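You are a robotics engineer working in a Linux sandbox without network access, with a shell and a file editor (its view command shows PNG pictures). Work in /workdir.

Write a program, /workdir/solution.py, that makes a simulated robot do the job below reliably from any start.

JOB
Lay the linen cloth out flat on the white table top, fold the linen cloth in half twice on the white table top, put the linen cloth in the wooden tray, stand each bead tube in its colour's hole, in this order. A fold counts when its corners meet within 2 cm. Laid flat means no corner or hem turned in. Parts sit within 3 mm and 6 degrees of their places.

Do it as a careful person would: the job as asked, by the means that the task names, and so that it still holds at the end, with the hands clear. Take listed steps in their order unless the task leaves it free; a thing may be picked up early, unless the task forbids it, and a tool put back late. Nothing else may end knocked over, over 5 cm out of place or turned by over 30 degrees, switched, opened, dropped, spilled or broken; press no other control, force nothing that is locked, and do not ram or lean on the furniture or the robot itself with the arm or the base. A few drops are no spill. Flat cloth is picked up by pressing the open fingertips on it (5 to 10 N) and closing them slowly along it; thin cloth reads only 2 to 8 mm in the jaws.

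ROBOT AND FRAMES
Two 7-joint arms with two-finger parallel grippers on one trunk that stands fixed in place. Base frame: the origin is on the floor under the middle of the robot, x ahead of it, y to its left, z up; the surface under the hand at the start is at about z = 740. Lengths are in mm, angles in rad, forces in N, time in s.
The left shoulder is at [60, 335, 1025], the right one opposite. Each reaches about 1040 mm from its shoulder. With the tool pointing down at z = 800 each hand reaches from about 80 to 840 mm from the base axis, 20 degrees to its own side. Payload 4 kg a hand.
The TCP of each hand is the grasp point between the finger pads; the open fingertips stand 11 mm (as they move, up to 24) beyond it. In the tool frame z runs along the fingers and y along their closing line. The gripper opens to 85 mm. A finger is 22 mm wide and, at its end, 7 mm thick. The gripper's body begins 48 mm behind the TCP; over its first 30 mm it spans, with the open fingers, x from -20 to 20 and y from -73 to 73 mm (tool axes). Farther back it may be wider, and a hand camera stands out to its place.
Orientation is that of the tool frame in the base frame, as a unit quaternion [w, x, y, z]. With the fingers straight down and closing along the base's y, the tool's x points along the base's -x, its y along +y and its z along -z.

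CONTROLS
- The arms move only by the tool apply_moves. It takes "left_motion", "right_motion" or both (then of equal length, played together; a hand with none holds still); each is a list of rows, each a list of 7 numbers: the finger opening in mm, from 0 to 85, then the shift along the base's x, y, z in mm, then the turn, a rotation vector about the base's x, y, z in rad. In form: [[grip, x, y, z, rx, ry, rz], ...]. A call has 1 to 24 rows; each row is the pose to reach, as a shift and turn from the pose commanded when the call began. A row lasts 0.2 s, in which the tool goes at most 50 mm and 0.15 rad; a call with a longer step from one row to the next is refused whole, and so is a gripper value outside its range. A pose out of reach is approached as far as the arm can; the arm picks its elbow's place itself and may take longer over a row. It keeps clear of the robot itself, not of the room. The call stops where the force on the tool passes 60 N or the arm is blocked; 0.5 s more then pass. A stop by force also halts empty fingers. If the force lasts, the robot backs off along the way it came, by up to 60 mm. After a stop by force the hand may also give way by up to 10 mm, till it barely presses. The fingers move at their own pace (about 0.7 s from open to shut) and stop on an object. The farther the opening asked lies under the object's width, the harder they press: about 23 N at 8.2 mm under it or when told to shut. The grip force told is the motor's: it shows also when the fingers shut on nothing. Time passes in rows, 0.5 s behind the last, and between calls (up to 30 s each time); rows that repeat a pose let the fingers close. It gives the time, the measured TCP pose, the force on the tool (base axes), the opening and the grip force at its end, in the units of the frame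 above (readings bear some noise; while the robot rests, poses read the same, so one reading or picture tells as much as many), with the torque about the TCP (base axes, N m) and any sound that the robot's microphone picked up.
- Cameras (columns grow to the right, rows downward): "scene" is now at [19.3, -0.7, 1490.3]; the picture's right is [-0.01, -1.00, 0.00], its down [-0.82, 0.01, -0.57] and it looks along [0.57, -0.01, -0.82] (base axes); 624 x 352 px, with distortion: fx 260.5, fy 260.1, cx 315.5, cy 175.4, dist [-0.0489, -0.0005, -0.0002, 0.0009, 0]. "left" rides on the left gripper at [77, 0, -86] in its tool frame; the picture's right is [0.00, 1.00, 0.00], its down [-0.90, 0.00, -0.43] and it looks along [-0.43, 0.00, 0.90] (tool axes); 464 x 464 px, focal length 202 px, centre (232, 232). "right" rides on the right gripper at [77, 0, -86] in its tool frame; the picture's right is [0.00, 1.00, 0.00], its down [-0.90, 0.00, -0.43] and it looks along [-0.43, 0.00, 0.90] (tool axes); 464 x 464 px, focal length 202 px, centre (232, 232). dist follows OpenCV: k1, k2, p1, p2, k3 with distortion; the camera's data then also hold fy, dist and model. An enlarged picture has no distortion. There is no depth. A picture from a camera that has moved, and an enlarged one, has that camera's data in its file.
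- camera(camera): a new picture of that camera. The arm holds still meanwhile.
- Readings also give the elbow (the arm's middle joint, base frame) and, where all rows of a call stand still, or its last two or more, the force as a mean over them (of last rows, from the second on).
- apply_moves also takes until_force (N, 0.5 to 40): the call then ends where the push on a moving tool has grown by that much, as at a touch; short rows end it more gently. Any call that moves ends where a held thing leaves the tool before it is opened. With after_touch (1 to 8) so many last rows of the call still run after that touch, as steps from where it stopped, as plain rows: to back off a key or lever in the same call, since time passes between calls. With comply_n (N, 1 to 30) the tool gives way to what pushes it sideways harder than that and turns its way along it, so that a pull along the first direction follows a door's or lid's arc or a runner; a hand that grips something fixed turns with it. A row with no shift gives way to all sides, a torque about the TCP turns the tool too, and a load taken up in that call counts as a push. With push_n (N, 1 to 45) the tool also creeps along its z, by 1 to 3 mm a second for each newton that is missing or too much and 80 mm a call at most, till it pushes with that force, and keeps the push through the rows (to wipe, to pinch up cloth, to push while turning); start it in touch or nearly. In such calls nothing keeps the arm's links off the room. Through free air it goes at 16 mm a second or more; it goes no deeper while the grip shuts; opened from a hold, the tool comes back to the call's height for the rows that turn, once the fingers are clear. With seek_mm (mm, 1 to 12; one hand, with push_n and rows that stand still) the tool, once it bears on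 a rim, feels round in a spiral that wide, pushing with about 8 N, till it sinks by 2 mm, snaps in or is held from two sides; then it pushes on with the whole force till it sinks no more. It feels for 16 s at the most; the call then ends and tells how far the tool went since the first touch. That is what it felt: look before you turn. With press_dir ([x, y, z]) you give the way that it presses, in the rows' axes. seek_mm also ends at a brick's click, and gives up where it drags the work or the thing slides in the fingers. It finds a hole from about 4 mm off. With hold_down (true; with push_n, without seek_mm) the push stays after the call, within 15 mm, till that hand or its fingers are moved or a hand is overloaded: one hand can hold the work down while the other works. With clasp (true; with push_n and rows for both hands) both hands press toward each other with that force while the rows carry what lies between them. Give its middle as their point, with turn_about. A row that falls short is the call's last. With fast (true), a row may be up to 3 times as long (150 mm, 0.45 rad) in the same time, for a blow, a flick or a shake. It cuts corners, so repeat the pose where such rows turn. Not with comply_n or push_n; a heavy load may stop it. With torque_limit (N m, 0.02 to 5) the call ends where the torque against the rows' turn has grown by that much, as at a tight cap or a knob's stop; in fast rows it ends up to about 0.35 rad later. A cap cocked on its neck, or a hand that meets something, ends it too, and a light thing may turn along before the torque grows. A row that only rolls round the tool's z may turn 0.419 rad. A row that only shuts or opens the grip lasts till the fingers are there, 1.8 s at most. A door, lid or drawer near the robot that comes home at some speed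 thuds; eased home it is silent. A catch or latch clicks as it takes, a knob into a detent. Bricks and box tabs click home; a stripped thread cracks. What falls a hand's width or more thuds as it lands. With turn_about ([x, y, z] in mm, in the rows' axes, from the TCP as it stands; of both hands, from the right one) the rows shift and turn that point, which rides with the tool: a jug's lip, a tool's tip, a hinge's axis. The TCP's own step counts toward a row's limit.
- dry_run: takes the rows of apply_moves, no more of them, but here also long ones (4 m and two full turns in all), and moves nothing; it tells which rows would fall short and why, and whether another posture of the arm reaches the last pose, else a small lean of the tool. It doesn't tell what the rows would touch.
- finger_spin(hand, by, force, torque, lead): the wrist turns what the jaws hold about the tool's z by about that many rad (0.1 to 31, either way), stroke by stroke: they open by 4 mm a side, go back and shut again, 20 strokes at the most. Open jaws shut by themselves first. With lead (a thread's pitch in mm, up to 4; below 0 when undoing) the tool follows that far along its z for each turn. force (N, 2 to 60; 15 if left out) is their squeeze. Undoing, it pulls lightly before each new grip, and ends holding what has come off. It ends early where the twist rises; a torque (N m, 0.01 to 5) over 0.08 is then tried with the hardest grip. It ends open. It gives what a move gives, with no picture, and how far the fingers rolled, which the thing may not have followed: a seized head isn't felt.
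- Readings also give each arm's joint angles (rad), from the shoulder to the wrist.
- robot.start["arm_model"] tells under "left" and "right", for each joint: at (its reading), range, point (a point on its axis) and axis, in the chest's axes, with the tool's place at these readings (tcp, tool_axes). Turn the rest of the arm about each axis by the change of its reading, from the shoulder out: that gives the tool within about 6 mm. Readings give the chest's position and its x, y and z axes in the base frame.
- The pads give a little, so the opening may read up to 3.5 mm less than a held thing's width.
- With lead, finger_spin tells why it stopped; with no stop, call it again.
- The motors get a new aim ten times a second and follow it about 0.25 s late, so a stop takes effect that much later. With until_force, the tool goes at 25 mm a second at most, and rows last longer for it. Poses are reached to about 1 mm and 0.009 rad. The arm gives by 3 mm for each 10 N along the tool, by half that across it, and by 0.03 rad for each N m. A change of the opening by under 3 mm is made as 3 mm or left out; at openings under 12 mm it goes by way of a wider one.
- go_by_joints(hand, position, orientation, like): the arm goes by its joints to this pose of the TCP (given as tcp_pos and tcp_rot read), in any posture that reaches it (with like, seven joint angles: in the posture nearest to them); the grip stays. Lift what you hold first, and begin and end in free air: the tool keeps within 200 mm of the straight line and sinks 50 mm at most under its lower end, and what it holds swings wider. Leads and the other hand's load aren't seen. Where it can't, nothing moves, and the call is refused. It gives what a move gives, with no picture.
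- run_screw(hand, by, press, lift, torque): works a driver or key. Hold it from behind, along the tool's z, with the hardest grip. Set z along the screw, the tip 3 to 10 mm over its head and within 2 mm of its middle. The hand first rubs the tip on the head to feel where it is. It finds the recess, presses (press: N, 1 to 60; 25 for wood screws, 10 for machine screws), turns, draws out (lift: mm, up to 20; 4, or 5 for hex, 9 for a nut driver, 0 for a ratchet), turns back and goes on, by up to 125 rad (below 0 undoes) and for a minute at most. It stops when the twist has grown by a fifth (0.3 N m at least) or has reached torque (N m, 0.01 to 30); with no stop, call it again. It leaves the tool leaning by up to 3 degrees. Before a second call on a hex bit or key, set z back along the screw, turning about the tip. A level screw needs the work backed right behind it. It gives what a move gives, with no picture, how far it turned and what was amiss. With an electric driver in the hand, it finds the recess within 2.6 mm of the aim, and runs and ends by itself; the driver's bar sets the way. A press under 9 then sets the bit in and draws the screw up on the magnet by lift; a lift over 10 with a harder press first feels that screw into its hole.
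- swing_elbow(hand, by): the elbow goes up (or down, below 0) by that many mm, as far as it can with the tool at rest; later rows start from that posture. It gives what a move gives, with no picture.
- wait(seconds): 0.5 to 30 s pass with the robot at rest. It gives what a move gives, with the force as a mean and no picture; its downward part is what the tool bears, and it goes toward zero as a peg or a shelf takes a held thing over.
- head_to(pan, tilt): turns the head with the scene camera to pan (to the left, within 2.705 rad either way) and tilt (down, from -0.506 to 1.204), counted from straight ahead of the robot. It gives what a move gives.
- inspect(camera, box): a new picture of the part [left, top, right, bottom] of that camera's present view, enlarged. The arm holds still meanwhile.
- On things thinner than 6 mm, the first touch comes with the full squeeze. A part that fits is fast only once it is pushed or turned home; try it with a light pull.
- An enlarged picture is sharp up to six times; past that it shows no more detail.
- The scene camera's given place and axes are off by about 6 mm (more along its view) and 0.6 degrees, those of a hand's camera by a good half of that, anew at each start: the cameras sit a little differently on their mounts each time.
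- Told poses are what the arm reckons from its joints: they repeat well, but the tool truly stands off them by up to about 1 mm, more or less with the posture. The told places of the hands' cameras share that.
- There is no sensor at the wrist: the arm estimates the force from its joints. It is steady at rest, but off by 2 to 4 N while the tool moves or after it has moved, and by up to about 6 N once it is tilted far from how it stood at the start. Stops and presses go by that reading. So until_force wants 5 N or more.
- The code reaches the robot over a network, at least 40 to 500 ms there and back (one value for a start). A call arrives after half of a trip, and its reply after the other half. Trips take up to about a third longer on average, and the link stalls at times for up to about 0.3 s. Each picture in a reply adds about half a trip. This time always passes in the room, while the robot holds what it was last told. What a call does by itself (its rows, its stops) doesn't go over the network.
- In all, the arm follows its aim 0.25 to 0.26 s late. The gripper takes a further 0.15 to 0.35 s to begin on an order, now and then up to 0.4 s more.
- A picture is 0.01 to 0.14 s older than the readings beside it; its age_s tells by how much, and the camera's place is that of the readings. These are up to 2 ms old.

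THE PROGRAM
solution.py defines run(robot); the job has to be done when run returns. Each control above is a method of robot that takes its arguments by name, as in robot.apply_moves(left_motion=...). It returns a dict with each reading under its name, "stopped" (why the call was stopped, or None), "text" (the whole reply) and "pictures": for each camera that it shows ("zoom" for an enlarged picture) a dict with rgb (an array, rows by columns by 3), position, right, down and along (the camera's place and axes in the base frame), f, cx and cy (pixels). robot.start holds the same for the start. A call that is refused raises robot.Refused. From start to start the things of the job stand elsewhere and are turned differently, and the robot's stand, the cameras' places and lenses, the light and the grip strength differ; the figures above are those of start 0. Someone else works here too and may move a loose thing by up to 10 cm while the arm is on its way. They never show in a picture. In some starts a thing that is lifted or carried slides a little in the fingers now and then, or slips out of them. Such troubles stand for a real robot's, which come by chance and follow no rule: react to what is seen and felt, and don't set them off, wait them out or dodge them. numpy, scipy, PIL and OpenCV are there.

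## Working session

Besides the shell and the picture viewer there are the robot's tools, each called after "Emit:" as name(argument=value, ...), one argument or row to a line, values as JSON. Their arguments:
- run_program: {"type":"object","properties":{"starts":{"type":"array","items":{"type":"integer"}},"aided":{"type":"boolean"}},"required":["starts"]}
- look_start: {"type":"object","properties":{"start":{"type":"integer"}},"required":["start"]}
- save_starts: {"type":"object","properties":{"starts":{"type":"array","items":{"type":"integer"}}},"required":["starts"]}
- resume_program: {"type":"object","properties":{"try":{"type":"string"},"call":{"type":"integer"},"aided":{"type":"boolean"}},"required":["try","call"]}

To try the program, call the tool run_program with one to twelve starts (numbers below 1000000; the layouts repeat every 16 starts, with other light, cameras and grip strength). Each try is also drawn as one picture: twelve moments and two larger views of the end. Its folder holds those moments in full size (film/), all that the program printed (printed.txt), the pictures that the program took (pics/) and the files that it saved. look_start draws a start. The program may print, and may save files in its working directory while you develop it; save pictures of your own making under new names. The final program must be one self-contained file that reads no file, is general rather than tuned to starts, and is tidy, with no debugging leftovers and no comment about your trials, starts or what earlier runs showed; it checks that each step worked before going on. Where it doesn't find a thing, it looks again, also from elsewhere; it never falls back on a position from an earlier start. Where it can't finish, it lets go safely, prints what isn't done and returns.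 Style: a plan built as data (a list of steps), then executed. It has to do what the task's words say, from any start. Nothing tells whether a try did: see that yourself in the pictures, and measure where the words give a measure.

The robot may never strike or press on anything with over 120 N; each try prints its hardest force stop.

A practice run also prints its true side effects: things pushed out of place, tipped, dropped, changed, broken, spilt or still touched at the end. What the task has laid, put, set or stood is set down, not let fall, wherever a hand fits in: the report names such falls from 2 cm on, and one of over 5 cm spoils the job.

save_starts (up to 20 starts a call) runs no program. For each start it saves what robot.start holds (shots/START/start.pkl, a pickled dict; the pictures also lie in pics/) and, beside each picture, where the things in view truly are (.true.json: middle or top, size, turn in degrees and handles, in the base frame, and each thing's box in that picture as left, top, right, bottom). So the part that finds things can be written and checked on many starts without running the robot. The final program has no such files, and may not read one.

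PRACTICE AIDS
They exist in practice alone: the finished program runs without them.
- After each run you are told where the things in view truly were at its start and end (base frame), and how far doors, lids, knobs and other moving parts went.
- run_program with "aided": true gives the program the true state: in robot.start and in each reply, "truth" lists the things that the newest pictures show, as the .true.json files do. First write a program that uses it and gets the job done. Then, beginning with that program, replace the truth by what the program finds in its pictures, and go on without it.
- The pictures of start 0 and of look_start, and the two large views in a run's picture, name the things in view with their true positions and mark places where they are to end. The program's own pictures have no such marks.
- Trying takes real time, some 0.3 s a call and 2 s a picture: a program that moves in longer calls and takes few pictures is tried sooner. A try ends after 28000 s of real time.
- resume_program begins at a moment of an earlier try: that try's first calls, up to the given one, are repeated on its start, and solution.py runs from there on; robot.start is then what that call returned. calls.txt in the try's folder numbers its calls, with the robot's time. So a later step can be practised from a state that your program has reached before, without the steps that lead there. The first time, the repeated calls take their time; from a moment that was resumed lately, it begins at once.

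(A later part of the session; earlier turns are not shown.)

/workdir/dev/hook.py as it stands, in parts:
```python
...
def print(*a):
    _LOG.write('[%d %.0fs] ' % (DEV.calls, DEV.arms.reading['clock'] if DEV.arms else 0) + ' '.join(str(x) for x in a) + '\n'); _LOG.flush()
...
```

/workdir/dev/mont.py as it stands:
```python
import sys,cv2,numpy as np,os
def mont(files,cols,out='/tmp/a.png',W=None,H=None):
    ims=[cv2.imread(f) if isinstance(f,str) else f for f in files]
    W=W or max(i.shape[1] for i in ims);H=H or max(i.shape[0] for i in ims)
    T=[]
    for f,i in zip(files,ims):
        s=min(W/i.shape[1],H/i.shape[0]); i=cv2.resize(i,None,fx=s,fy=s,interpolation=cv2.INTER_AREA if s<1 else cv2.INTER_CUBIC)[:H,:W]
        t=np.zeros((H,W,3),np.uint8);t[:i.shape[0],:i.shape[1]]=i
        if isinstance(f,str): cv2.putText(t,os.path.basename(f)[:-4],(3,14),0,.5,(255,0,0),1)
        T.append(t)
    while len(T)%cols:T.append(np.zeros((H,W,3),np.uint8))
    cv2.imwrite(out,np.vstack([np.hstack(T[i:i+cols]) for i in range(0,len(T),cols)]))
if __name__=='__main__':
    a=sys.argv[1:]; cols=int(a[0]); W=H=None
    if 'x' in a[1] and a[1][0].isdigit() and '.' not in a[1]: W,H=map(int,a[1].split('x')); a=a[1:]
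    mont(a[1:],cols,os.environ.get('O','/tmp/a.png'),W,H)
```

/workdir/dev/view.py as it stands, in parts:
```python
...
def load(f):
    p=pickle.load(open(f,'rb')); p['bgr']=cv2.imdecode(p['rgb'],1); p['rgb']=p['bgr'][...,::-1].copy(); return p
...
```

```bash
cd /workdir && cat src/h_handle.py src/i_flat.py src/j_folds.py
```

```text
# ---------------------------------------------------------------- looking at the cloth and taking hold of it

DOWN = [0, 0, -1]


def look_at_cloth(bench, near=None, half=250.):
    """The cloth, from straight above if the left hand gets there; the table's edges are measured along with it."""
    arms, table = bench.arms, bench.table
    for _ in range(3):
        if near is None:
            rough = bench.search(lambda view: find_cloth(view, table.point(TABLE_SIZE[0] / 2, 280), 500, table))
            if rough is None:
                break
            near = rough.middle
        arms.travel(viewpoint("left", at_height(near, TABLE_Z), 280), park_pose("right"), opening=85)
        view = arms.close_view("left", around(near, TABLE_Z, half))
        cloth = find_cloth(view, near, half + 60, table)
        if cloth is not None and np.all(view.shows(at_height(cloth.outline + 4 * (cloth.outline - cloth.middle) / 100, TABLE_Z))):
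            return cloth
        near, half = None if cloth is None else cloth.middle, 290.
    raise Trouble("the cloth was not found")


def pinch_options(bench, hand, p, ridge, opening, slack=.8):
    """Poses that pinch up a ridge along about this bearing at p, with their costs, the best first."""
    options = []
    for off in np.arange(-slack, slack + .01, .1):
        for yaw in (ridge + off, ridge + off + np.pi):
            pose = level_pose(hand, p, TABLE_Z, yaw)
            if pose and abs(pose.twist) < 2.3 and bench.has_room(pose, opening):
                options.append((abs(off) + 1.5 * norm(pose.lean) + .1 * abs(pose.twist), pose))
    return sorted(options, key=lambda option: option[0])


def apart(left, right, opening):
    return np.linalg.norm(left.hull(opening)[:, None] - right.hull(opening), axis=-1).min() > 42


def touch_down(arms, poses, opening):
    """Bring the fingertips to just above the cloth."""
    high = [pose.at(z=TABLE_Z + 55) for pose in poses]
    arms.move(high, high, [pose.at(z=TABLE_Z + 8 + 11 * np.sin(norm(pose.lean))) for pose in poses], opening=opening)


def pinch(arms, poses, opening, force):
    """Press the open fingertips on the cloth, close them along it, and lift a little. True if all hold cloth."""
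    hands = [pose.hand for pose in poses]
    touch_down(arms, poses, opening)
    openings = [opening] * 4 + list(np.arange(opening - 10, 11, -10)) + [0, 0]
    arms.rows({hand: [[grip, 0, 0, 0, 0, 0, 0] for grip in openings] for hand in hands}, push_n=force, press_dir=DOWN)
    arms.rise(hands)
    print("pinched", [(hand, arms.gap(hand)) for hand in hands])
    return holds_cloth(arms, hands)


def holds_cloth(arms, hands):
    return all(arms.gap(hand) > 1. for hand in hands)


def stroke(bench, p, way, length=20., force=4.):
    """Smooth the cloth with the shut fingers, from p along a way."""
    options = [option for hand in HANDS for option in pinch_options(bench, hand, p, bearing(way) + np.pi / 2, 0, 1.5)]
    if options:
        pose = min(options, key=lambda option: option[0] + (option[1].hand == "right"))[1]
        bench.arms.park(*(hand for hand in HANDS if hand != pose.hand))
        bench.arms.travel(pose.at(z=TABLE_Z + 55), opening=0, height=820.)
        bench.arms.move(pose.at(z=TABLE_Z + 8 + 11 * np.sin(norm(pose.lean))))
        shifts = [0, 0, 0, *np.arange(5, length + 1, 5)]
        bench.arms.rows({pose.hand: [[0, *(shift * way), 0, 0, 0, 0] for shift in shifts]}, push_n=force, press_dir=DOWN)
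        bench.arms.rise([pose.hand], 50)


def let_go(bench):
    """Set down whatever cloth the hands still hold, on the lane, and take them clear."""
    arms = bench.arms
    for hand in HANDS:
        pose = arms.pose(hand)
        if arms.opening[hand] == 0 and holds_cloth(arms, [hand]):
            place = np.clip(bench.table.place(pose.tip), (70, 120), (220, 330))
            above = pose.at(bench.table.point(*place), max(pose.tip[2], TABLE_Z + 60)).within()
            arms.move(above, step=35)
            arms.move(above.at(z=TABLE_Z + 25).within(), step=30, until_force=12)
            arms.grip([hand], 50)
            arms.rise([hand], 50)


# ---------------------------------------------------------------- laying the cloth flat

CORNER_DEPTH, CORNER_OPENING = 26., 44.
LANE = 147.             # from the table's left edge to the middle of the strip that the cloth is laid on
HEM_SPAN = CLOTH_SIDE - 59.
HEM_LAY = ((0, 290), (30, 250), (130, 160), (220, 70), (270, 25), (300, 10))       # depth and height of the hands
CORNER_LAY = ((20, 400), (50, 350), (170, 230), (290, 110), (360, 35), (400, 12))


@dataclass
class Hold:
    """A corner of the outline, the pose that pinches it, and the hand's yaw when the corner is laid down."""
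    corner: Corner
    pose: Pose
    final_yaw: float


def hold_options(bench, hand, corner, final_place, final_inward):
    options = []
    p = corner.point + (CORNER_DEPTH - min(corner.blunt, 8)) * corner.inward
    for cost, pose in pinch_options(bench, hand, p, bearing(corner.inward), CORNER_OPENING) if bench.table.holds(p, 12) else ():
        final = upright(hand, final_place, TABLE_Z + 10, pose.yaw + bearing(final_inward) - bearing(corner.inward)).within()
        if abs(final.twist) < 2.4 and bench.has_room(final, CORNER_OPENING):
            options.append((cost + .1 * abs(final.twist - pose.twist), Hold(corner, pose, final.yaw)))
    return options[:6]


def lay_place(table, depth, way, across=0.):
    """A place on the lane; way is 1 when the cloth is laid away from the robot and -1 when toward it."""
    return table.point(LANE + across, depth if way > 0 else 345 - depth)


def trust(corner, hints):
    """How likely a corner is one of the cloth's own, by its looks and by what was let go or missed near it."""
    near = [weight for p, weight in hints if norm(corner.point - p) < 48]
    return max([corner.likeness, *near]) + min([0., *near])


def choose_pair(bench, cloth, hints):
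    """The two corners that most likely end a hem and that the hands can take, with the way to lay them."""
    table, pairs = bench.table, []
    for first in cloth.corners:
        for second in cloth.corners:
            length = norm(second.point - first.point)
            if 135 < length < 335:
                crooked = np.abs(sag(cloth.stretch(first.index, second.index))).max()
                trusts = trust(first, hints), trust(second, hints)
                hem = np.exp(-((length - CLOTH_SIDE + 6) / 28) ** 2 - (crooked / 35) ** 2) * max(trusts)
                across = min(trusts) * (length > CLOTH_SIDE + 14)
                pairs.append((sum(trusts) + 1.2 * hem - 1.2 * across + min(length, 260) / 260 - crooked / 150, first, second))
    best = (.6, None)
    for worth, first, second in sorted(pairs, key=lambda pair: -pair[0]):
        out = -left_of(second.point - first.point)
        for way, corners in ((1, (second, first)), (-1, (first, second))):
            swing = abs(wrap(bearing(way * table.back) - bearing(out)))
            if swing > 2.1 or worth <= best[0]:
                continue
            options = [hold_options(bench, hand, corner, lay_place(table, 300, way, -SIDE[hand] * HEM_SPAN / 2),
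                                    SIDE[hand] * table.right - way * table.back) for hand, corner in zip(HANDS, corners)]
            for cost_left, left in options[0]:
                for cost_right, right in options[1]:
                    value = worth - .15 * swing - .15 * (cost_left + cost_right) - .05 * (way < 0)
                    if value > best[0] and apart(left.pose, right.pose, CORNER_OPENING):
                        best = (value, ([left, right], way))
    return best[1]


def choose_corner(bench, cloth, hints):
    """The outlying corner that is most likely one of the cloth's own and that a hand can take."""
    table, best = bench.table, (-np.inf, None)
    for corner in cloth.corners + [cloth.corner_at(index) for index in cloth.four_corners()]:
        worth = trust(corner, hints) + .3 * np.exp(-corner.blunt / 4) + norm(corner.point - cloth.middle) / 150
        for hand in HANDS:
            for cost, hold in hold_options(bench, hand, corner, lay_place(table, 400, 1), -table.back):
                value = worth - .2 * cost - .1 * (hand == "right")
                if value > best[0]:
                    best = (value, hold)
    return best[1]


def take_corners(bench, holds):
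    """Look at each corner closely and pinch it. True if all are held."""
    arms, poses = bench.arms, []
    hands = [hold.pose.hand for hold in holds]
    arms.park(*(hand for hand in HANDS if hand not in hands)) if len(hands) < 2 else None
    arms.travel(*(replace(hold.pose, tip=hold.pose.tip - hold.pose.axes @ [25, 0, 100]) for hold in holds), opening=60)
    for hold in holds:
        pose, corner = hold.pose, hold.corner
        near = find_cloth(arms.close_view(pose.hand, around(corner.point, TABLE_Z, 90)), corner.point, 110)
        again = min(near.corners, key=lambda other: norm(other.point - corner.point), default=None) if near else None
        if again is not None and norm(again.point - corner.point) < 30:
            pose = pose.at(again.point + (CORNER_DEPTH - min(again.blunt, 8)) * again.inward)
        elif near is None or cv2.pointPolygonTest(near.outline.astype(np.float32), tuple(pose.tip[:2]), False) < 0:
            return False
        poses.append(pose)
    return pinch(arms, poses, CORNER_OPENING, 9)


def release(arms, poses, opening):
    """Open the fingers just above the table and lift them clear."""
    low = [pose.at(z=pose.tip[2] + abs(pose.axes[2, 1]) * opening / 2) for pose in poses]
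    arms.move(low, low, low, low, opening=opening)
    arms.rise([pose.hand for pose in poses], 40)


def lay_by_hem(bench, holds, way):
    """Hang the cloth from both hands with the hem between them taut, and lay it down along the lane."""
    arms, table = bench.arms, bench.table

    def hands_at(depth, height, span):
        return [upright(hand, lay_place(table, depth, way, -SIDE[hand] * span / 2), TABLE_Z + height, hold.final_yaw).within(700)
                for hand, hold in zip(HANDS, holds)]

    span = min(norm(holds[0].pose.tip - holds[1].pose.tip) - 30, HEM_SPAN - 30)
    middle = np.mean([hold.pose.tip[:2] for hold in holds], 0)
    along = unit(holds[0].pose.tip[:2] - holds[1].pose.tip[:2])
    arms.move([hold.pose.at(middle + SIDE[hold.pose.hand] * along * (span + 15) / 2, TABLE_Z + 210).within() for hold in holds],
              hands_at(*HEM_LAY[0], max(span, 150)), step=40)
    arms.move(hands_at(*HEM_LAY[0], HEM_SPAN), step=8, until_force=5)
    span = norm(arms.pose("left").tip - arms.pose("right").tip)
    print("span", round(span), [arms.gap(hand) for hand in HANDS])
    stations = [hands_at(depth, height, span) for depth, height in HEM_LAY[1:]]
    arms.move(*stations, step=25)
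    release(arms, stations[-1], CORNER_OPENING)


def lay_by_corner(bench, hold):
    """Hang the cloth from one corner and lay it down along the lane, so that the lowest corner comes free."""
    arms = bench.arms
    stations = [upright(hold.pose.hand, lay_place(bench.table, depth, 1), TABLE_Z + height, hold.final_yaw).within(700)
                for depth, height in CORNER_LAY]
    arms.move(hold.pose.at(z=TABLE_Z + 250).within(), stations[0], stations[0], step=40)
    arms.move(*stations[1:], step=28)
    release(arms, stations[-1:], CORNER_OPENING)


def spread_once(bench, cloth, hints, two_hands):
    """One lay, by two corners if a pair offers and by one if not. Gives the hints for the next."""
    arms = bench.arms
    pair = choose_pair(bench, cloth, hints) if two_hands else None
    holds = pair[0] if pair else [choose_corner(bench, cloth, hints)]
    if holds[0] is None:
        raise Trouble("no corner of the cloth is in reach")
    report(bench, cloth, holds, pair and pair[1])
    hands = [hold.pose.hand for hold in holds]
    try:
        if not take_corners(bench, holds):
            raise Slip("the pinch came up empty")
        if pair:
            lay_by_hem(bench, *pair)
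        else:
            lay_by_corner(bench, holds[0])
    except Slip as slip:
        print("TROUBLE", slip)
        missed = [(hold.corner.point, -.4) for hold in holds if not holds_cloth(arms, [hold.pose.hand])]
        let_go(bench)
        return hints + missed
    return [(arms.pose(hold.pose.hand).tip[:2], .85 * trust(hold.corner, hints)) for hold in holds]


def lay_flat(bench):
    cloth, hints, smoothed, areas = look_at_cloth(bench), [], False, []
    for _ in range(LAYS):
        flaw = cloth.flaw()
        report(bench, cloth, [], flaw)
        if flaw is None:
            return
        creased = [corner for corner in map(cloth.corner_at, cloth.four_corners()) if corner.angle < 82 or corner.blunt > 4]
        if cloth.area > .88 * CLOTH_SIDE ** 2 and not smoothed and creased:
            print("ACT strokes", len(creased))
            for corner in creased:
                way = unit(corner.point - cloth.middle)
                stroke(bench, corner.point - 30 * way, way)
            smoothed = True
        else:
            areas.append(cloth.area / CLOTH_SIDE ** 2)
            stuck = len(areas) > 3 and max(areas[-3:]) < min(areas[-4] + .06, .62)
            hints, smoothed = spread_once(bench, cloth, hints, not stuck), False
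            areas = [] if stuck else areas
        cloth = look_at_cloth(bench, bench.table.point(LANE, 190))
    report(bench, cloth, [], cloth.flaw())
    raise Trouble("the cloth does not lie flat")


# ---------------------------------------------------------------- folding the cloth

RIDGE_OPENING, RIDGE_INSET = 64., 18.
TENT_Z = TABLE_Z + 52


def squared_corners(cloth, table):
    """The cloth's four corners: near left, near right, far right, far left."""
    points = cloth.outline[cloth.four_corners()]
    return np.roll(points, -int(np.argmin((points - points.mean(0)) @ (table.right + table.back))), 0)


def side_pose(bench, hand, p, across, opening):
    """The pose that pinches a ridge running this way at p."""
    options = pinch_options(bench, hand, p, bearing(across), opening, 0.)
    if not options:
        raise Trouble(f"the {hand} hand cannot get at the cloth's side")
    return options[0][1]


def press_open(arms, hands, opening, force=6., way=np.zeros(2)):
    """Open the fingers while they press on the cloth, so that they spread the ridge they made."""
    grips = [0, 0, 0, *np.linspace(14, opening, int(opening / 11)), opening, opening]
    arms.rows({hand: [[grip, *(way * grip / 2), 0, 0, 0, 0] for grip in grips] for hand in hands}, push_n=force, press_dir=DOWN)
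    arms.rise(hands, 50)


def fold_once(bench, cloth):
    arms, table = bench.arms, bench.table
    corners = squared_corners(cloth, table)
    ends = [(corners[0] + corners[3]) / 2, (corners[1] + corners[2]) / 2]
    across = unit(ends[1] - ends[0])
    poses = [side_pose(bench, hand, end + SIDE[hand] * RIDGE_INSET * across, across, RIDGE_OPENING) for hand, end in zip(HANDS, ends)]
    arms.travel(*(pose.at(z=TABLE_Z + 55) for pose in poses), opening=RIDGE_OPENING)
    pinch(arms, poses, RIDGE_OPENING, 12)
    poses = [pose.shifted(-3 * SIDE[pose.hand] * across, TENT_Z) for pose in poses]
    arms.move(poses, step=15)
    tent(bench, poses)
    span = norm(poses[1].tip - poses[0].tip)
    swing = wrap(bearing(table.right) - bearing(across))

    def hands_at(depth, height):
        return [upright(pose.hand, table.point(LANE - SIDE[pose.hand] * span / 2, depth), TABLE_Z + height, pose.yaw + swing).within()
                for pose in poses]
    hang = CLOTH_SIDE / 2 - RIDGE_OPENING / 2
    arms.move([pose.at(z=TABLE_Z + hang + 25).within() for pose in poses], *[hands_at(-50, hang + 25)] * 3, step=35)
    arms.move(*(hands_at(*place) for place in ((-50, hang - 45), (10, 55), (80, 35), (150, 16))), step=22)
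    arms.move(*[hands_at(150, 16)] * 3, opening=30)
    arms.move(hands_at(160 + RIDGE_OPENING / 2, 12), hands_at(170 + RIDGE_OPENING / 2, 72), step=15)
```

```bash
cd /workdir && cat src/k_tubes.py dev/hook.py dev/mk.sh dev/load.py dev/states.py dev/last.sh dev/brief.sh dev/view.py; cat /tmp/exp.py
```

```text
# ---------------------------------------------------------------- the bead tubes

TUBE_HAND = "right"
HOLD_HEIGHT = 44.       # above the tube's foot
CARRY_CLEARANCE = 7.


def tube_pose(bench, p, foot_z, lean, opening):
    """A pose that holds a tube standing here, with that lean and with room for the fingers."""
    out = outward(TUBE_HAND, p)
    for twist in sorted(np.arange(-1.4, 1.5, .2), key=abs):
        pose = holding(p, foot_z, out + twist, lean)
        if pose.at(z=850).reach < FULL_REACH + 15 and bench.has_room(pose, opening, 2.):
            return pose
    return None


def holding(p, foot_z, yaw, lean):
    pose = Pose(TUBE_HAND, at_height(p, foot_z + HOLD_HEIGHT), yaw, lean * heading(yaw))
    return replace(pose, tip=pose.tip + 9 * pose.axes[:, 2])


def see_cap(bench, colour, p, z=CAP_Z, half=45.):
    """Middle of the cap near p, if an upright tube's cap is there at this height."""
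    view = bench.arms.close_view(TUBE_HAND, around(p, z, half + 10))
    guess = spot_cap(view, colour, p, half, z=z)
    cap = None if guess is None else measure_cap(view, colour, guess, z)
    print("cap", colour, cap and (cap[0] - p, round(cap[1], 2)))
    return cap[0] if cap and abs(cap[1] - CAP_RADIUS) < 1. else None


def route(bench, start, goal):
    """A way for a tube's foot that keeps low over the open table, as points with their heights."""
    cell = 10.
    grid = np.stack(np.meshgrid(*(np.arange(-20, size + 21, cell) for size in TABLE_SIZE), indexing="ij"), -1)
    places = bench.table.point(grid[..., :1], grid[..., 1:])
    floor = np.maximum(bench.top_at(places, 27.), TABLE_Z)
    over_well = np.abs((places - bench.tray.middle) @ np.array([bench.tray.to_rack, left_of(bench.tray.to_rack)]).T).max(-1) < 105
    toll = 1 + (floor - TABLE_Z) / 7 + 6 * over_well + 12 * ~bench.table.holds(places, 22) \
        + 30 * (np.linalg.norm(places - SHOULDER[TUBE_HAND][:2], axis=-1) > max(norm(p - SHOULDER[TUBE_HAND][:2]) for p in (start, goal)) + 25)
    first, last = (np.unravel_index(np.linalg.norm(places - p, axis=-1).argmin(), floor.shape) for p in (start, goal))
    came_from, queue = {}, [(0., last, last)]
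    while first not in came_from:
        cost, here, before = heapq.heappop(queue)
        if here not in came_from:
            came_from[here] = before
            for dx, dy in np.ndindex(3, 3):
                there = (here[0] + dx - 1, here[1] + dy - 1)
                if 0 <= there[0] < floor.shape[0] and 0 <= there[1] < floor.shape[1]:
                    heapq.heappush(queue, (cost + toll[there] * np.hypot(dx - 1, dy - 1), there, here))
    cells = [first]
    while cells[-1] != last:
        cells.append(came_from[cells[-1]])
    points = gaussian_filter1d(np.array([start, *(places[c] for c in cells), goal]), 1, axis=0, mode="nearest")
    points[0], points[-1] = start, goal
    heights = maximum_filter1d([floor[c] for c in (first, *cells, last)], 3) + CARRY_CLEARANCE
    return np.column_stack([points, heights])[sorted({*range(0, len(points), 2), len(points) - 1})]


def pick_tube(bench, colour):
    """Take the standing tube in the fingers; gives where it stands."""
    arms = bench.arms
    tube = bench.tubes.pop(colour, None)
    if tube is None:
        tube = bench.search(partial(bench.tube_in, colour=colour))
    if tube is None:
        raise Trouble(f"the {colour} tube was not found")
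    needs = [level_pose(TUBE_HAND, p, CAP_Z, outward(TUBE_HAND, p)) for p in (tube, bench.tray.holes[colour])]
    if None in needs:
        raise Trouble(f"the {colour} tube is out of reach")
    lean = max(norm(pose.lean) for pose in needs)
    arms.travel(holding(tube, TABLE_Z + 60, outward(TUBE_HAND, tube), lean), opening=60)
    tube = see_cap(bench, colour, tube)
    if tube is None:
        raise Trouble(f"the {colour} tube does not stand where it was seen")
    pose = tube_pose(bench, tube, TABLE_Z, lean, 44) or tube_pose(bench, tube, TABLE_Z, lean + .3, 36)
    if pose is None:
        raise Trouble(f"there is no room for the fingers round the {colour} tube")
    arms.move(*[pose.at(z=CAP_Z + 14)] * 2, opening=44)
    if arms.move(pose, until_force=7):
        raise Trouble(f"the fingers met something beside the {colour} tube")
    arms.grip([TUBE_HAND], 10)
    if not 16 < arms.gap(TUBE_HAND) < 28:
        raise Trouble(f"the fingers did not get the {colour} tube")
    return tube


def carry_tube(bench, start, goal):
    """Take the held tube, low over the table, to just above the goal."""
    now = bench.arms.pose(TUBE_HAND)
    lean = norm(now.lean)
    end = tube_pose(bench, goal, HOLE_FLOOR_Z, lean, 34) or holding(goal, HOLE_FLOOR_Z, outward(TUBE_HAND, goal), lean)
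    way = route(bench, start, goal)
    twists = np.linspace(now.twist, end.twist, len(way))
    bench.arms.move(*(holding(p, p[2], outward(TUBE_HAND, p) + twist, lean) for p, twist in zip(way, twists)), step=32)


def stand_tube(bench, colour):
    arms = bench.arms
    tube = pick_tube(bench, colour)
    for _ in range(3):
        hole = bench.tray.holes[colour]
        carry_tube(bench, tube, hole)
        tube = hole
        now = arms.pose(TUBE_HAND)
        back = now.shifted(-28 * heading(now.yaw))
        ring = find_rings(arms.close_view(TUBE_HAND, around(hole, RACK_Z, 50)), hole, 45).get(colour)
        print("ring", None if ring is None else ring - hole)
        if ring is not None:
            break
        arms.move(now.at(z=900))
        bench.tray = bench.tray_in(arms.view(TUBE_HAND)) or bench.tray
    else:
        raise Trouble(f"the {colour} hole was not seen")
    bench.tray = bench.tray.shifted(ring - hole)
    seated = holding(ring, HOLE_FLOOR_Z, now.yaw, norm(now.lean))
    arms.move(*[seated.at(z=seated.tip[2] + RACK_Z - HOLE_FLOOR_Z + 6)] * 2)
    arms.move(seated.at(z=seated.tip[2] - 3), step=5, until_force=6)
    print("down", arms.pose(TUBE_HAND).tip - seated.tip)
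    if arms.pose(TUBE_HAND).tip[2] > seated.tip[2] + 12:
        arms.rows({TUBE_HAND: [[10, 0, 0, 0, 0, 0, 0]] * 3}, push_n=9, seek_mm=6, press_dir=[0, 0, -1], until_force=40)
        print("seek", arms.pose(TUBE_HAND).tip - seated.tip)
    arms.grip([TUBE_HAND], 36)
    arms.rise([TUBE_HAND], 50)
    cap = see_cap(bench, colour, ring, HOLE_FLOOR_Z + TUBE_HEIGHT)
    if cap is None or norm(cap - ring) > 3.5:
        raise Trouble(f"the {colour} tube does not sit in its hole")
    bench.placed.add(colour)
    bench.tubes[colour] = ring



# ======== development hooks
import pickle, sys, traceback
np.set_printoptions(precision=1, suppress=True, linewidth=200, legacy='1.25')
_LOG = open('log.txt', 'w'); _say = print
class DEV: n = 0; calls = 0; truth = {}; arms = None; raw = []
def print(*a):
    _LOG.write('[%d %.0fs] ' % (DEV.calls, DEV.arms.reading['clock'] if DEV.arms else 0) + ' '.join(str(x) for x in a) + '\n'); _LOG.flush()
def _note(o):
    if 'truth' in o:
        DEV.raw = o['truth']
        for t in o['truth']: DEV.truth[t['name'] + ('' if 'centre' in t else ' top')] = t
_call = Arms.call
def _dev_call(self, control, **kw):
    if DEV.arms is None: _note(self.robot.start)
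    DEV.arms = self; DEV.calls += 1
    o = _call(self, control, **kw); _note(o)
    if o.get('stopped') and 'until_force' not in kw: print('STOPPED', o['stopped'])
    if control == 'apply_moves' and 'short' in o['text']: print('SHORT', [l for l in o['text'].split('\n') if 'short' in l])
    if control in ('camera', 'inspect'):
        p = o['pictures']['zoom' if control == 'inspect' else kw['camera']]; q = dict(p); DEV.n += 1
        q['rgb'] = cv2.imencode('.png', p['rgb'][..., ::-1])[1]; q['truth'] = DEV.raw; q['camera'] = kw['camera']; q['mount'] = self.mounts[kw['camera']]
        q['read'] = {k: v for k, v in self.reading.items() if k not in ('pictures', 'truth', 'text', 'arm_model')}
        f = sys._getframe(1)
        while f.f_code.co_name in ('view', 'close_view', 'search', '<lambda>', 'find', '<listcomp>'): f = f.f_back
        pickle.dump(q, open('d%03d_%s.pkl' % (DEV.calls, f.f_code.co_name), 'wb'))
    return o
Arms.call = _dev_call
def true_corners(): return np.array(DEV.truth['linen cloth']['own_corners'])
def attempt(f, *a):
    try: return f(*a)
    except Trouble as e: print('TROUBLE', f.__name__, a[1:], e)
    except Exception: print(traceback.format_exc())
def report(bench, cloth, holds, what):
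    C = true_corners(); T = bench.table
    if not holds:
        print('STATE', what, 'area', round(cloth.area / 274 ** 2, 2), 'open', DEV.truth['linen cloth']['lies_open'], np.round(np.c_[T.place(C), C[:, 2] - 740]).astype(int).tolist())
        DEV.states = getattr(DEV, 'states', []) + [DEV.calls]
    else:
        print('  ACT', {None: 'kite', 1: 'away', -1: 'toward'}[what], *['%s c%d@%d a%d l%.2f lean%.1f' % (h.pose.hand[0], np.linalg.norm(C[:, :2] - h.corner.point, axis=1).argmin(), np.linalg.norm(C[:, :2] - h.corner.point, axis=1).min(), h.corner.angle, h.corner.likeness, norm(h.pose.lean)) for h in holds], 'L%d' % norm(holds[0].corner.point - holds[-1].corner.point))
def look_away(b): b.arms.robot.head_to(pan=-2.6, tilt=-.4)
def variant():
    k=int(open('/tmp/count').read()); open('/tmp/count','w').write(str(k+1)); return k
def rel(b):
    C=true_corners(); return np.round(np.c_[b.table.place(C),C[:,2]-740]).astype(int).tolist()
def dists():
    C=true_corners(); return {'%d%d'%(i,j):int(round(norm(C[i]-C[j]))) for i in range(4) for j in range(i) if norm(C[i]-C[j])<90}
def tent(b,poses):
    for h in HANDS: b.arms.view(h)
    b.arms.close_view('scene',around((poses[0].tip+poses[1].tip)/2,740,200))
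    m=(poses[0].tip+poses[1].tip)[:2]/2; u=left_of(unit(poses[1].tip-poses[0].tip)[:2])
    print('tent',[b.arms.gap(h) for h in HANDS],(true_corners()[:,:2]-m)@u)
def quick(robot):
    b=Bench(robot); b.arms.call('camera',camera='scene'); t=DEV.truth['white table top top']; y=np.radians(t['yaw']); back=heading(y+np.pi/2)
    b.table=Table(np.array(t['top'][:2])+340*left_of(back)-312.5*back,back); return b
def snap(b,p=None,r=190):
    b.arms.head=b.arms.head or b.arms.robot.camera(camera='scene')['pictures']['scene']
    b.arms.close_view('scene',around(b.table.point(145,130) if p is None else p,780,r))
    if max(abs(true_corners()[:,2]-740))<500: print('  ',[b.arms.gap(h) for h in HANDS],rel(b))
def verdict(b,tag):
    c=look_at_cloth(b,true_corners()[:,:2].mean(0)*.5+.5*np.array(DEV.truth['linen cloth']['centre'][:2]),150); C=true_corners()
    print('RESULT',tag,'MAX',round(max(norm(x-y) for x in C for y in C)),rel(b),'top',DEV.truth['linen cloth']['top_z']-740,'open',DEV.truth['linen cloth']['lies_open']); return c
cd /workdir; cat src/[a-z]_*.py dev/hook.py /tmp/exp.py > solution.py && python3 -m py_compile solution.py
import sys,glob,pickle,os,time
sys.path.insert(0,'/workdir/dev')
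from view import load
from mont import mont
for _f in sorted(glob.glob('/workdir/src/[a-z]_*.py')): exec(compile(open(_f).read(),_f,'exec'))
def tru(p,n): return [t for t in p['truth'] if t['name']==n]
def true_table(p):
    t=tru(p,'white table top')[0]; y=np.radians(t['yaw']); back=heading(y+np.pi/2)
    return Table(np.array(t['top'][:2])+340*left_of(back)-312.5*back,back)
def true_tray(p):
    T=tru(p,'wooden tray'); top=np.array([t for t in T if 'top' in t][0]['top'][:2]); c=[t for t in T if 'centre' in t][0]; mid=np.array(c['centre'][:2])
    y=np.radians(c['yaw']); u=max((heading(y+k*np.pi/2) for k in range(4)),key=lambda u:u@(mid-top))
    return Tray((top+mid-25*u)/2,u,{})
np.set_printoptions(precision=1,suppress=True,linewidth=200)
# states.py RUN start...  -> montage of look_at_cloth pictures, one row per start
import sys,glob
sys.path.insert(0,'/workdir/dev')
from view import marked
from mont import mont
import numpy as np
run=sys.argv[1]; pat=sys.argv[2]; cols=int(sys.argv[3]); sz=int(sys.argv[4]); ims=[]
for s in sys.argv[5:]:
    fs=sorted(glob.glob(f'/workdir/runs/{run}_start{s}/d*_{pat}.pkl'))[-cols:]
    row=[marked(f,f's{s} '+f.split('/')[-1][1:4]) for f in fs]
    ims+=row+[np.zeros((10,10,3),np.uint8)]*(cols-len(row))
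mont(ims,cols,'/tmp/a.png',sz,sz)
# last.sh N cols WxH pattern : logs and pictures of the last N runs
cd /workdir; R=$(ls -d runs/* | tail -$1); for r in $R; do echo "== $r"; grep -E "${5:-.}" $r/log.txt | cut -c1-200; done
python3 dev/view.py $2 $3 $(for r in $R; do ls $r/d*.pkl | grep -E "$4"; done)
# brief.sh RUN [pattern]
for d in $(ls -d /workdir/runs/$1_start* | sort -t t -k3 -n); do echo "== ${d##*start}: $(grep -E "${2:-.}" $d/log.txt | sed -E 's/^\[([0-9]+) [0-9]+s\] +//; s/\[\[.*//; s/it is not spread out//; s/STATE +area [0-9.]+ open/->/; s/ACT //; s/ lean0.0//g' | cut -c1-${3:-110} | tr '\n' '|')"; done
import pickle,glob,cv2,numpy as np,sys,os
sys.path.insert(0,'/workdir/dev')
from base import project
from mont import mont
def load(f):
    p=pickle.load(open(f,'rb')); p['bgr']=cv2.imdecode(p['rgb'],1); p['rgb']=p['bgr'][...,::-1].copy(); return p
def corners(p):
    c=[t for t in (p.get('truth') or []) if t['name']=='linen cloth']
    return np.array(c[0]['own_corners']) if c else None
def marked(f,lab=None):
    p=load(f); im=p['bgr'].copy(); C=corners(p)
    if C is not None:
        for i,u in enumerate(project(p,C)):
            if np.abs(u).max()<5000:
                cv2.circle(im,(int(u[0]),int(u[1])),7,(0,255,0),1); cv2.putText(im,str(i),(int(u[0])+7,int(u[1])),0,.5,(0,200,0),1)
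    cv2.putText(im,lab or (f.split('/')[-2][-7:]+' '+os.path.basename(f)[1:-4]),(3,16),0,.6,(255,80,0),2)
    return im
if __name__=='__main__':
    a=sys.argv[1:]; W,H=map(int,a[1].split('x'))
    mont([marked(f) for f in a[2:]],int(a[0]),os.environ.get('O','/tmp/a.png'),W,H)
V=[[(60,24,10),(60,12,10),(60,6,10),(44,24,10),(80,24,10)],[(60,24,4),(44,12,4),(60,35,10),(80,12,10)]]
def nip(arms,poses,g,f,st):
    touch_down(arms,poses,g); o=[g]*(6 if f>15 else 4)+list(np.arange(g-st,11,-st))+[0,0]
    arms.rows({p.hand:[[x,0,0,0,0,0,0] for x in o] for p in poses},push_n=f,press_dir=DOWN)
def run(robot):
    b=quick(robot); arms=b.arms; T=b.table
    for g,f,st in V[variant()]:
        C=true_corners()[:,:2]; A=(C[1]+C[2])/2; B=(C[0]+C[3])/2; u=unit(A-B); w=-left_of(u); w*=np.sign(w@T.back); m=(A+B)/2
        a={'right':19,'left':116}
        def at(z): return [Pose(h,at_height(m+a[h]*w,740+z),bearing(w),-{'left':.2,'right':-.5}[h]*w) for h in HANDS]
        def ext(tag):
            C=true_corners(); e=np.abs((C[:,:2]-m)@u); y=(C[:,:2]-m)@w
            print(tag,[arms.gap(h) for h in HANDS],e.round(),'L %.1f D %.1f S %.1f'%((e[3]+e[2]-e[0]-e[1])/2,(e[2]-e[1]-e[3]+e[0])/2,(e[1]+e[2]-e[0]-e[3])/2),'y',y.round())
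        print('g,f,st',g,f,st); ext('before')
        arms.travel(*at(55),opening=g,height=800); nip(arms,at(0),g,f,st); arms.view('scene'); ext('closed'); arms.rise(HANDS); arms.move(at(50),step=15); arms.view('scene'); ext('tent'); arms.view('right')
        arms.move(at(12),step=12); press_open(arms,HANDS,85,6); 
        for p in (-1,1): stroke(b,m+p*95*u+40*w,p*u,30)
        arms.view('scene'); arms.park('left') if 0 else None
    verdict(b,'')
```

View /workdir/start0/pics/000_scene.png

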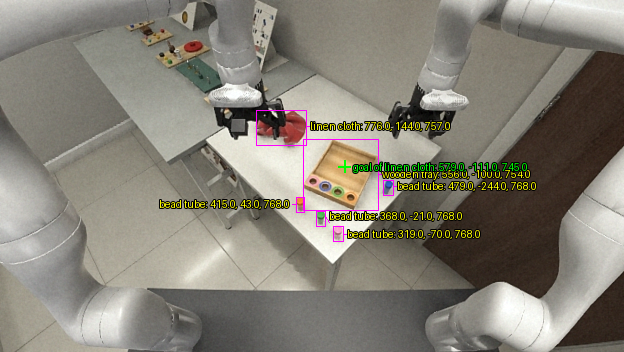

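```bash
cd /workdir && ls runs | tr '\n' ' '; ls runs/023_start4 runs/029_start4; cat runs/023_start4/log.txt; cat runs/029_start4/log.txt; cat dev/layouts.py; python3 -c "
import json;print(json.dumps(json.load(open('shots/4/pics/000_scene.true.json')),indent=0)[:3000])" 2>/dev/null || ls shots/4 shots/4/pics
```

```text
002_start4 003_start4 004_start0 004_start1 004_start3 004_start6 004_start7 004_start8 005_start3 005_start4 005_start7 006_start3 006_start4 006_start7 007_start103 007_start119 007_start23 007_start39 007_start55 007_start7 007_start71 007_start87 008_start23 008_start39 008_start55 008_start7 008_start71 008_start87 009_start103 009_start119 009_start23 009_start39 009_start55 009_start7 009_start71 009_start87 010_start119 010_start23 010_start39 010_start7 010_start71 010_start87 011_start119 011_start23 011_start39 011_start7 011_start71 012_start119 013_start103 013_start119 013_start135 013_start23 013_start39 013_start7 013_start71 013_start87 014_start103 014_start119 014_start135 014_start151 014_start167 014_start183 014_start23 014_start39 014_start55 014_start7 014_start71 014_start87 015_start103 015_start119 015_start151 015_start167 015_start23 015_start55 015_start7 015_start71 015_start87 016_start0 016_start1 016_start10 016_start11 016_start13 016_start2 016_start3 016_start4 016_start5 016_start6 016_start8 016_start9 017_start12 017_start14 017_start15 017_start7 018_start0 018_start1 018_start6 019_start0 019_start1 019_start10 019_start12 019_start13 019_start2 019_start3 019_start4 019_start5 019_start6 019_start8 019_start9 020_start0 020_start1 020_start10 020_start11 020_start13 020_start2 020_start3 020_start4 020_start5 020_start6 020_start8 020_start9 021_start4 022_start4 023_start4 024_start4 025_start4 026_start4 027_start4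 028_start4 029_start4 runs/023_start4:
calls.txt
d003_find_the_table.pkl
d004_look_over.pkl
d005_look_at_cloth.pkl
d007_look_at_cloth.pkl
d013_tent.pkl
d014_tent.pkl
d015_tent.pkl
d021_look_at_cloth.pkl
film
film.png
log.txt
pics
printed.txt
solution.py

runs/029_start4:
calls.txt
d001_quick.pkl
d005_run.pkl
d008_run.pkl
d009_run.pkl
d022_run.pkl
d026_run.pkl
d029_run.pkl
d030_run.pkl
d043_run.pkl
d047_run.pkl
d050_run.pkl
d051_run.pkl
d064_run.pkl
d068_run.pkl
d071_run.pkl
d072_run.pkl
d085_run.pkl
d089_run.pkl
film
film.png
log.txt
pics
printed.txt
solution.py
[11 286s] pinched [('left', 2.0), ('right', 2.0)]
[15 287s] tent [2.0, 2.0] [-83.8 -83.7  83.1  92.1]
[21 302s] fold1 [[4, 65, 3], [279, 53, 2], [284, 55, 3], [8, 60, 6]] {'21': 5, '30': 7}
[23 306s] end
[1 306s] g,f,st 60 24 10
[1 306s] before [85.3, 85.3] [140. 135. 140. 136.] L 0.3 D 4.6 S 0.0 y [ 2. -1.  1. -2.]
[5 325s] closed [3.5, 3.5] [116. 101. 106. 115.] L 2.4 D 3.6 S -12.3 y [10. -3. -2.  6.]
[8 328s] tent [3.5, 3.2] [89. 90. 96. 89.] L 2.8 D 3.1 S 4.7 y [-1. -1.  1. -6.]
[22 353s] g,f,st 60 12 10
[22 353s] before [0.0, 85.3] [130. 129. 128. 126.] L -2.5 D 1.4 S 0.0 y [ 2.  1. -1. -2.]
[26 365s] closed [3.2, 7.5] [116.  99. 100. 111.] L -2.0 D 2.9 S -13.9 y [16.  1. -1. 12.]
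[29 367s] tent [2.9, 6.7] [100.  89.  90.  95.] L -1.9 D 2.9 S -7.7 y [15.  7.  6. 10.]
[43 391s] g,f,st 60 6 10
[43 391s] before [0.0, 85.3] [134. 137. 123. 125.] L -11.6 D -2.7 S 0.0 y [ 2.  5. -5. -2.]
[47 408s] closed [4.1, 3.2] [109. 105.  90.  99.] L -12.1 D -2.2 S -6.7 y [  1.  -2. -11.  -2.]
[50 410s] tent [4.1, 3.2] [93. 92. 77. 84.] L -12.1 D -3.2 S -4.6 y [ 2. -2. -9. -1.]
[64 436s] g,f,st 44 24 10
[64 436s] before [0.0, 85.3] [134. 137. 122. 125.] L -11.8 D -2.9 S -0.0 y [ 1.  4. -4. -1.]
[68 452s] closed [4.1, 3.5] [111. 115. 100. 108.] L -8.5 D -6.3 S -1.9 y [-0. 11.  1.  3.]
[71 454s] tent [2.3, 3.2] [ 93. 107.  93.  93.] L -7.1 D -6.8 S 6.6 y [-11.   9.  -1.  -7.]
[85 480s] g,f,st 80 24 10
[85 480s] before [0.0, 85.3] [131. 138. 124. 131.] L -7.2 D -7.0 S 0.0 y [-7.  4. -4.  7.]
[89 524s] closed [87.9, 87.9] [85. 98. 86. 99.] L 0.8 D -13.0 S -0.1 y [-16.   9.  -3.  -2.]
[91 527s] STOPPED stopped in row 4 (left hand): the held thing left the tool; the commanded pose is now the measured one
import json,numpy as np,cv2,sys
sys.path.insert(0,'dev')
from mont import mont
from base import dirv
ims=[]
for s in range(16):
    T=json.load(open(f'shots/{s}/pics/000_scene.true.json')); T=T if isinstance(T,list) else T['things']
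    im=np.full((400,460,3),255,np.uint8); k=.3
    px=lambda p:(int(230-p[1]*k),int(385-p[0]*k))
    def rect(c,sz,yaw,col):
        a=dirv(np.radians(yaw))[:2];b=np.array([-a[1],a[0]]); P=[np.array(c[:2])+i*a*sz[0]/2+j*b*sz[1]/2 for i,j in((1,1),(1,-1),(-1,-1),(-1,1))]
        cv2.polylines(im,[np.array([px(p) for p in P])],True,col,1)
    for t in T:
        if t['name']=='white table top': rect(t['top'],t['size'],t['yaw'],(0,0,0))
        elif t['name']=='wooden tray': rect(t.get('top',t.get('centre')),t['size'],t['yaw'],(0,120,200))
        elif t['name']=='bead tube': cv2.circle(im,px(t['centre']),4,(200,0,0),-1)
        elif t['name']=='linen cloth':
            cv2.polylines(im,[np.array([px(p) for p in t['own_corners']])],True,(0,0,255),1)
        else: print(t['name'])
    for sg in(1,-1):
        cv2.circle(im,px([60,335*sg]),4,(0,150,0),-1); cv2.circle(im,px([60,335*sg]),int(700*k),(0,200,0),1);cv2.circle(im,px([60,335*sg]),int(900*k),(150,220,150),1)
    cv2.putText(im,str(s),(5,20),0,.7,(0,0,0),2); ims.append(im)
mont(ims,4,'/tmp/a.png')
{
"time_s": 0.0,
"things": [
{
"name": "linen cloth",
"centre": [
567.0,
162.0,
760.0
],
"corners": [
[
514.0,
107.0,
741.0
],
[
571.0,
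68.0,
744.0
],
[
663.0,
206.0,
765.0
],
[
492.0,
226.0,
755.0
]
],
"top_z": 792.0,
"own_corners": [
[
488.0,
203.0,
762.0
],
[
552.0,
154.0,
741.0
],
[
514.0,
107.0,
741.0
],
[
656.0,
209.0,
741.0
]
],
"lies_open": 0.23,
"box": [
237,
150,
288,
195
]
},
{
"name": "white table top",
"top": [
672.0,
23.0,
740.0
],
"size": [
680.0,
625.0
],
"yaw": -90.0
},
{
"name": "wooden tray",
"top": [
670.0,
-54.0,
745.0
],
"size": [
174.0,
174.0
],
"yaw": 165.0
},
{
"name": "wooden tray",
"centre": [
663.0,
-78.0,
754.0
],
"size": [
184.0,
234.0,
28.0
],
"yaw": 165.0,
"tilt": 0,
"foot_top_z": [
740.0,
768.0
],
"box": [
291,
127,
364,
179
]
},
{
"name": "bead tube",
"centre": [
460.0,
-34.0,
768.0
],
"size": [
24.0,
24.0,
56.0
],
"yaw": -60.0,
"tilt": 0,
"foot_top_z": [
740.0,
796.0
],
"box": [
315,
189,
323,
204
]
},
{
"name": "bead tube",
"centre": [
493.0,
-203.0,
768.0
],
"size": [
24.0,
24.0,
56.0
],
"yaw": -27.0,
"tilt": 0,
"foot_top_z": [
740.0,
796.0
],
"box": [
365,
179,
376,
194
]
},
{
"name": "bead tube",
"centre": [
737.0,
-282.0,
768.0
],
"size": [
24.0,
24.0,
56.0
],
"yaw": -27.0,
"tilt": 0,
"foot_top_z": [
740.0,
796.0
],
"box": [
377,
125,
386,
139
]
},
{
"name": "bead tube",
"centre": [
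562.0,
-262.0,
768.0
],
"size": [
24.0,
24.0,
56.0
],
"yaw": 70.0,
"tilt": 0,
"foot_top_z": [
740.0,
796.0
],
"box": [
380,
162,
390,
176
]
},
{
"name": "cone holder",
"centre": [
513.0,
468.0,
774.0
],
"size": [
50.0,
50.0,
46.0
],
"yaw": -90.0,
"tilt": 0,
"foot_top_z": [
751.0,
797.0
],
"box": [
158,
179,
175,
196
]
},
{
"name": "tension disc",
"centre": [
577.0,
468.0,
762.0
],
"size": [
30.0,
30.0,
7.0
],
"yaw": -90.0,
"tilt": 0,
"foot_top_z": [
759.0,
766.0
],
"box": [
166,
168,
176,
175
]
},
{
"name": "tension weight",
"centre": [
629.0,
468.0,
759.0
],
"size": [
21.0,
21.0,
16.0
],
"yaw": -90.0,
"tilt": 0,
"foot_top_z": [
751.0,
767.0
],
"box": [
172,
157,
180,
164
]
},
{
"name": "violet cord cone",
"centre": [
693.0,
468.0,
813.0
],
"size": [
52.0,
52.0,
125.0
],
"yaw": -90.0,
"tilt": 0,
"foot_top_z": [
751.0,
876.0
],
"box": [
162,
121,
187,
153
]
},
{
"name": "spooler parts board",
"centre": [
605.0,
508.0,
757.0
],
"size": [
156.0,
250.0,
35.0
],
"yaw": -90.0,
"tilt": 0,
"foot_top_z": [
740.0,
775.0
],
"box": [
130,
142,
194,
200
]
},
{
"name": "tension disc",
"centre": [
511.0,
548.0,
762.0
],
"size": [
30.0,
30.0,
7.0
],
"yaw": -90.0,
"tilt": 0,
"foot_top_z": [
759.0,
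766.0
],
"box": [
137,
184,
147,
193
]
},
{
"name": "guide arm",
"centre": [
604.0,
548.0,
765.0
],
"size": [
21.0,
79.0,
12.0
],
"yaw": -90.0,
"tilt": 0,
"foot_top_z": [
759.0,
771.0
],
"box": [
144,
156,
158,
176
]
},
{
"name": "guide mast",
"centre": [
695.0,
548.0,
835.0
],
"size": [
10.0,
10.0,
168.0
],
"yaw": -90.0,
"tilt": 0,
"foot_top_z": [
751.0,
919.0
],
"box": [
135,
114,
160,
146
]
}
]
}
```

```bash
cd /workdir && python3 dev/layouts.py >/dev/null; cp /tmp/a.png /tmp/lay.png; python3 dev/view.py 3 464x464 runs/023_start4/d013_tent.pkl runs/023_start4/d014_tent.pkl runs/023_start4/d021*.pkl runs/029_start4/d009_run.pkl runs/029_start4/d030_run.pkl runs/029_start4/d051_run.pkl
```

```text
(no output)
```

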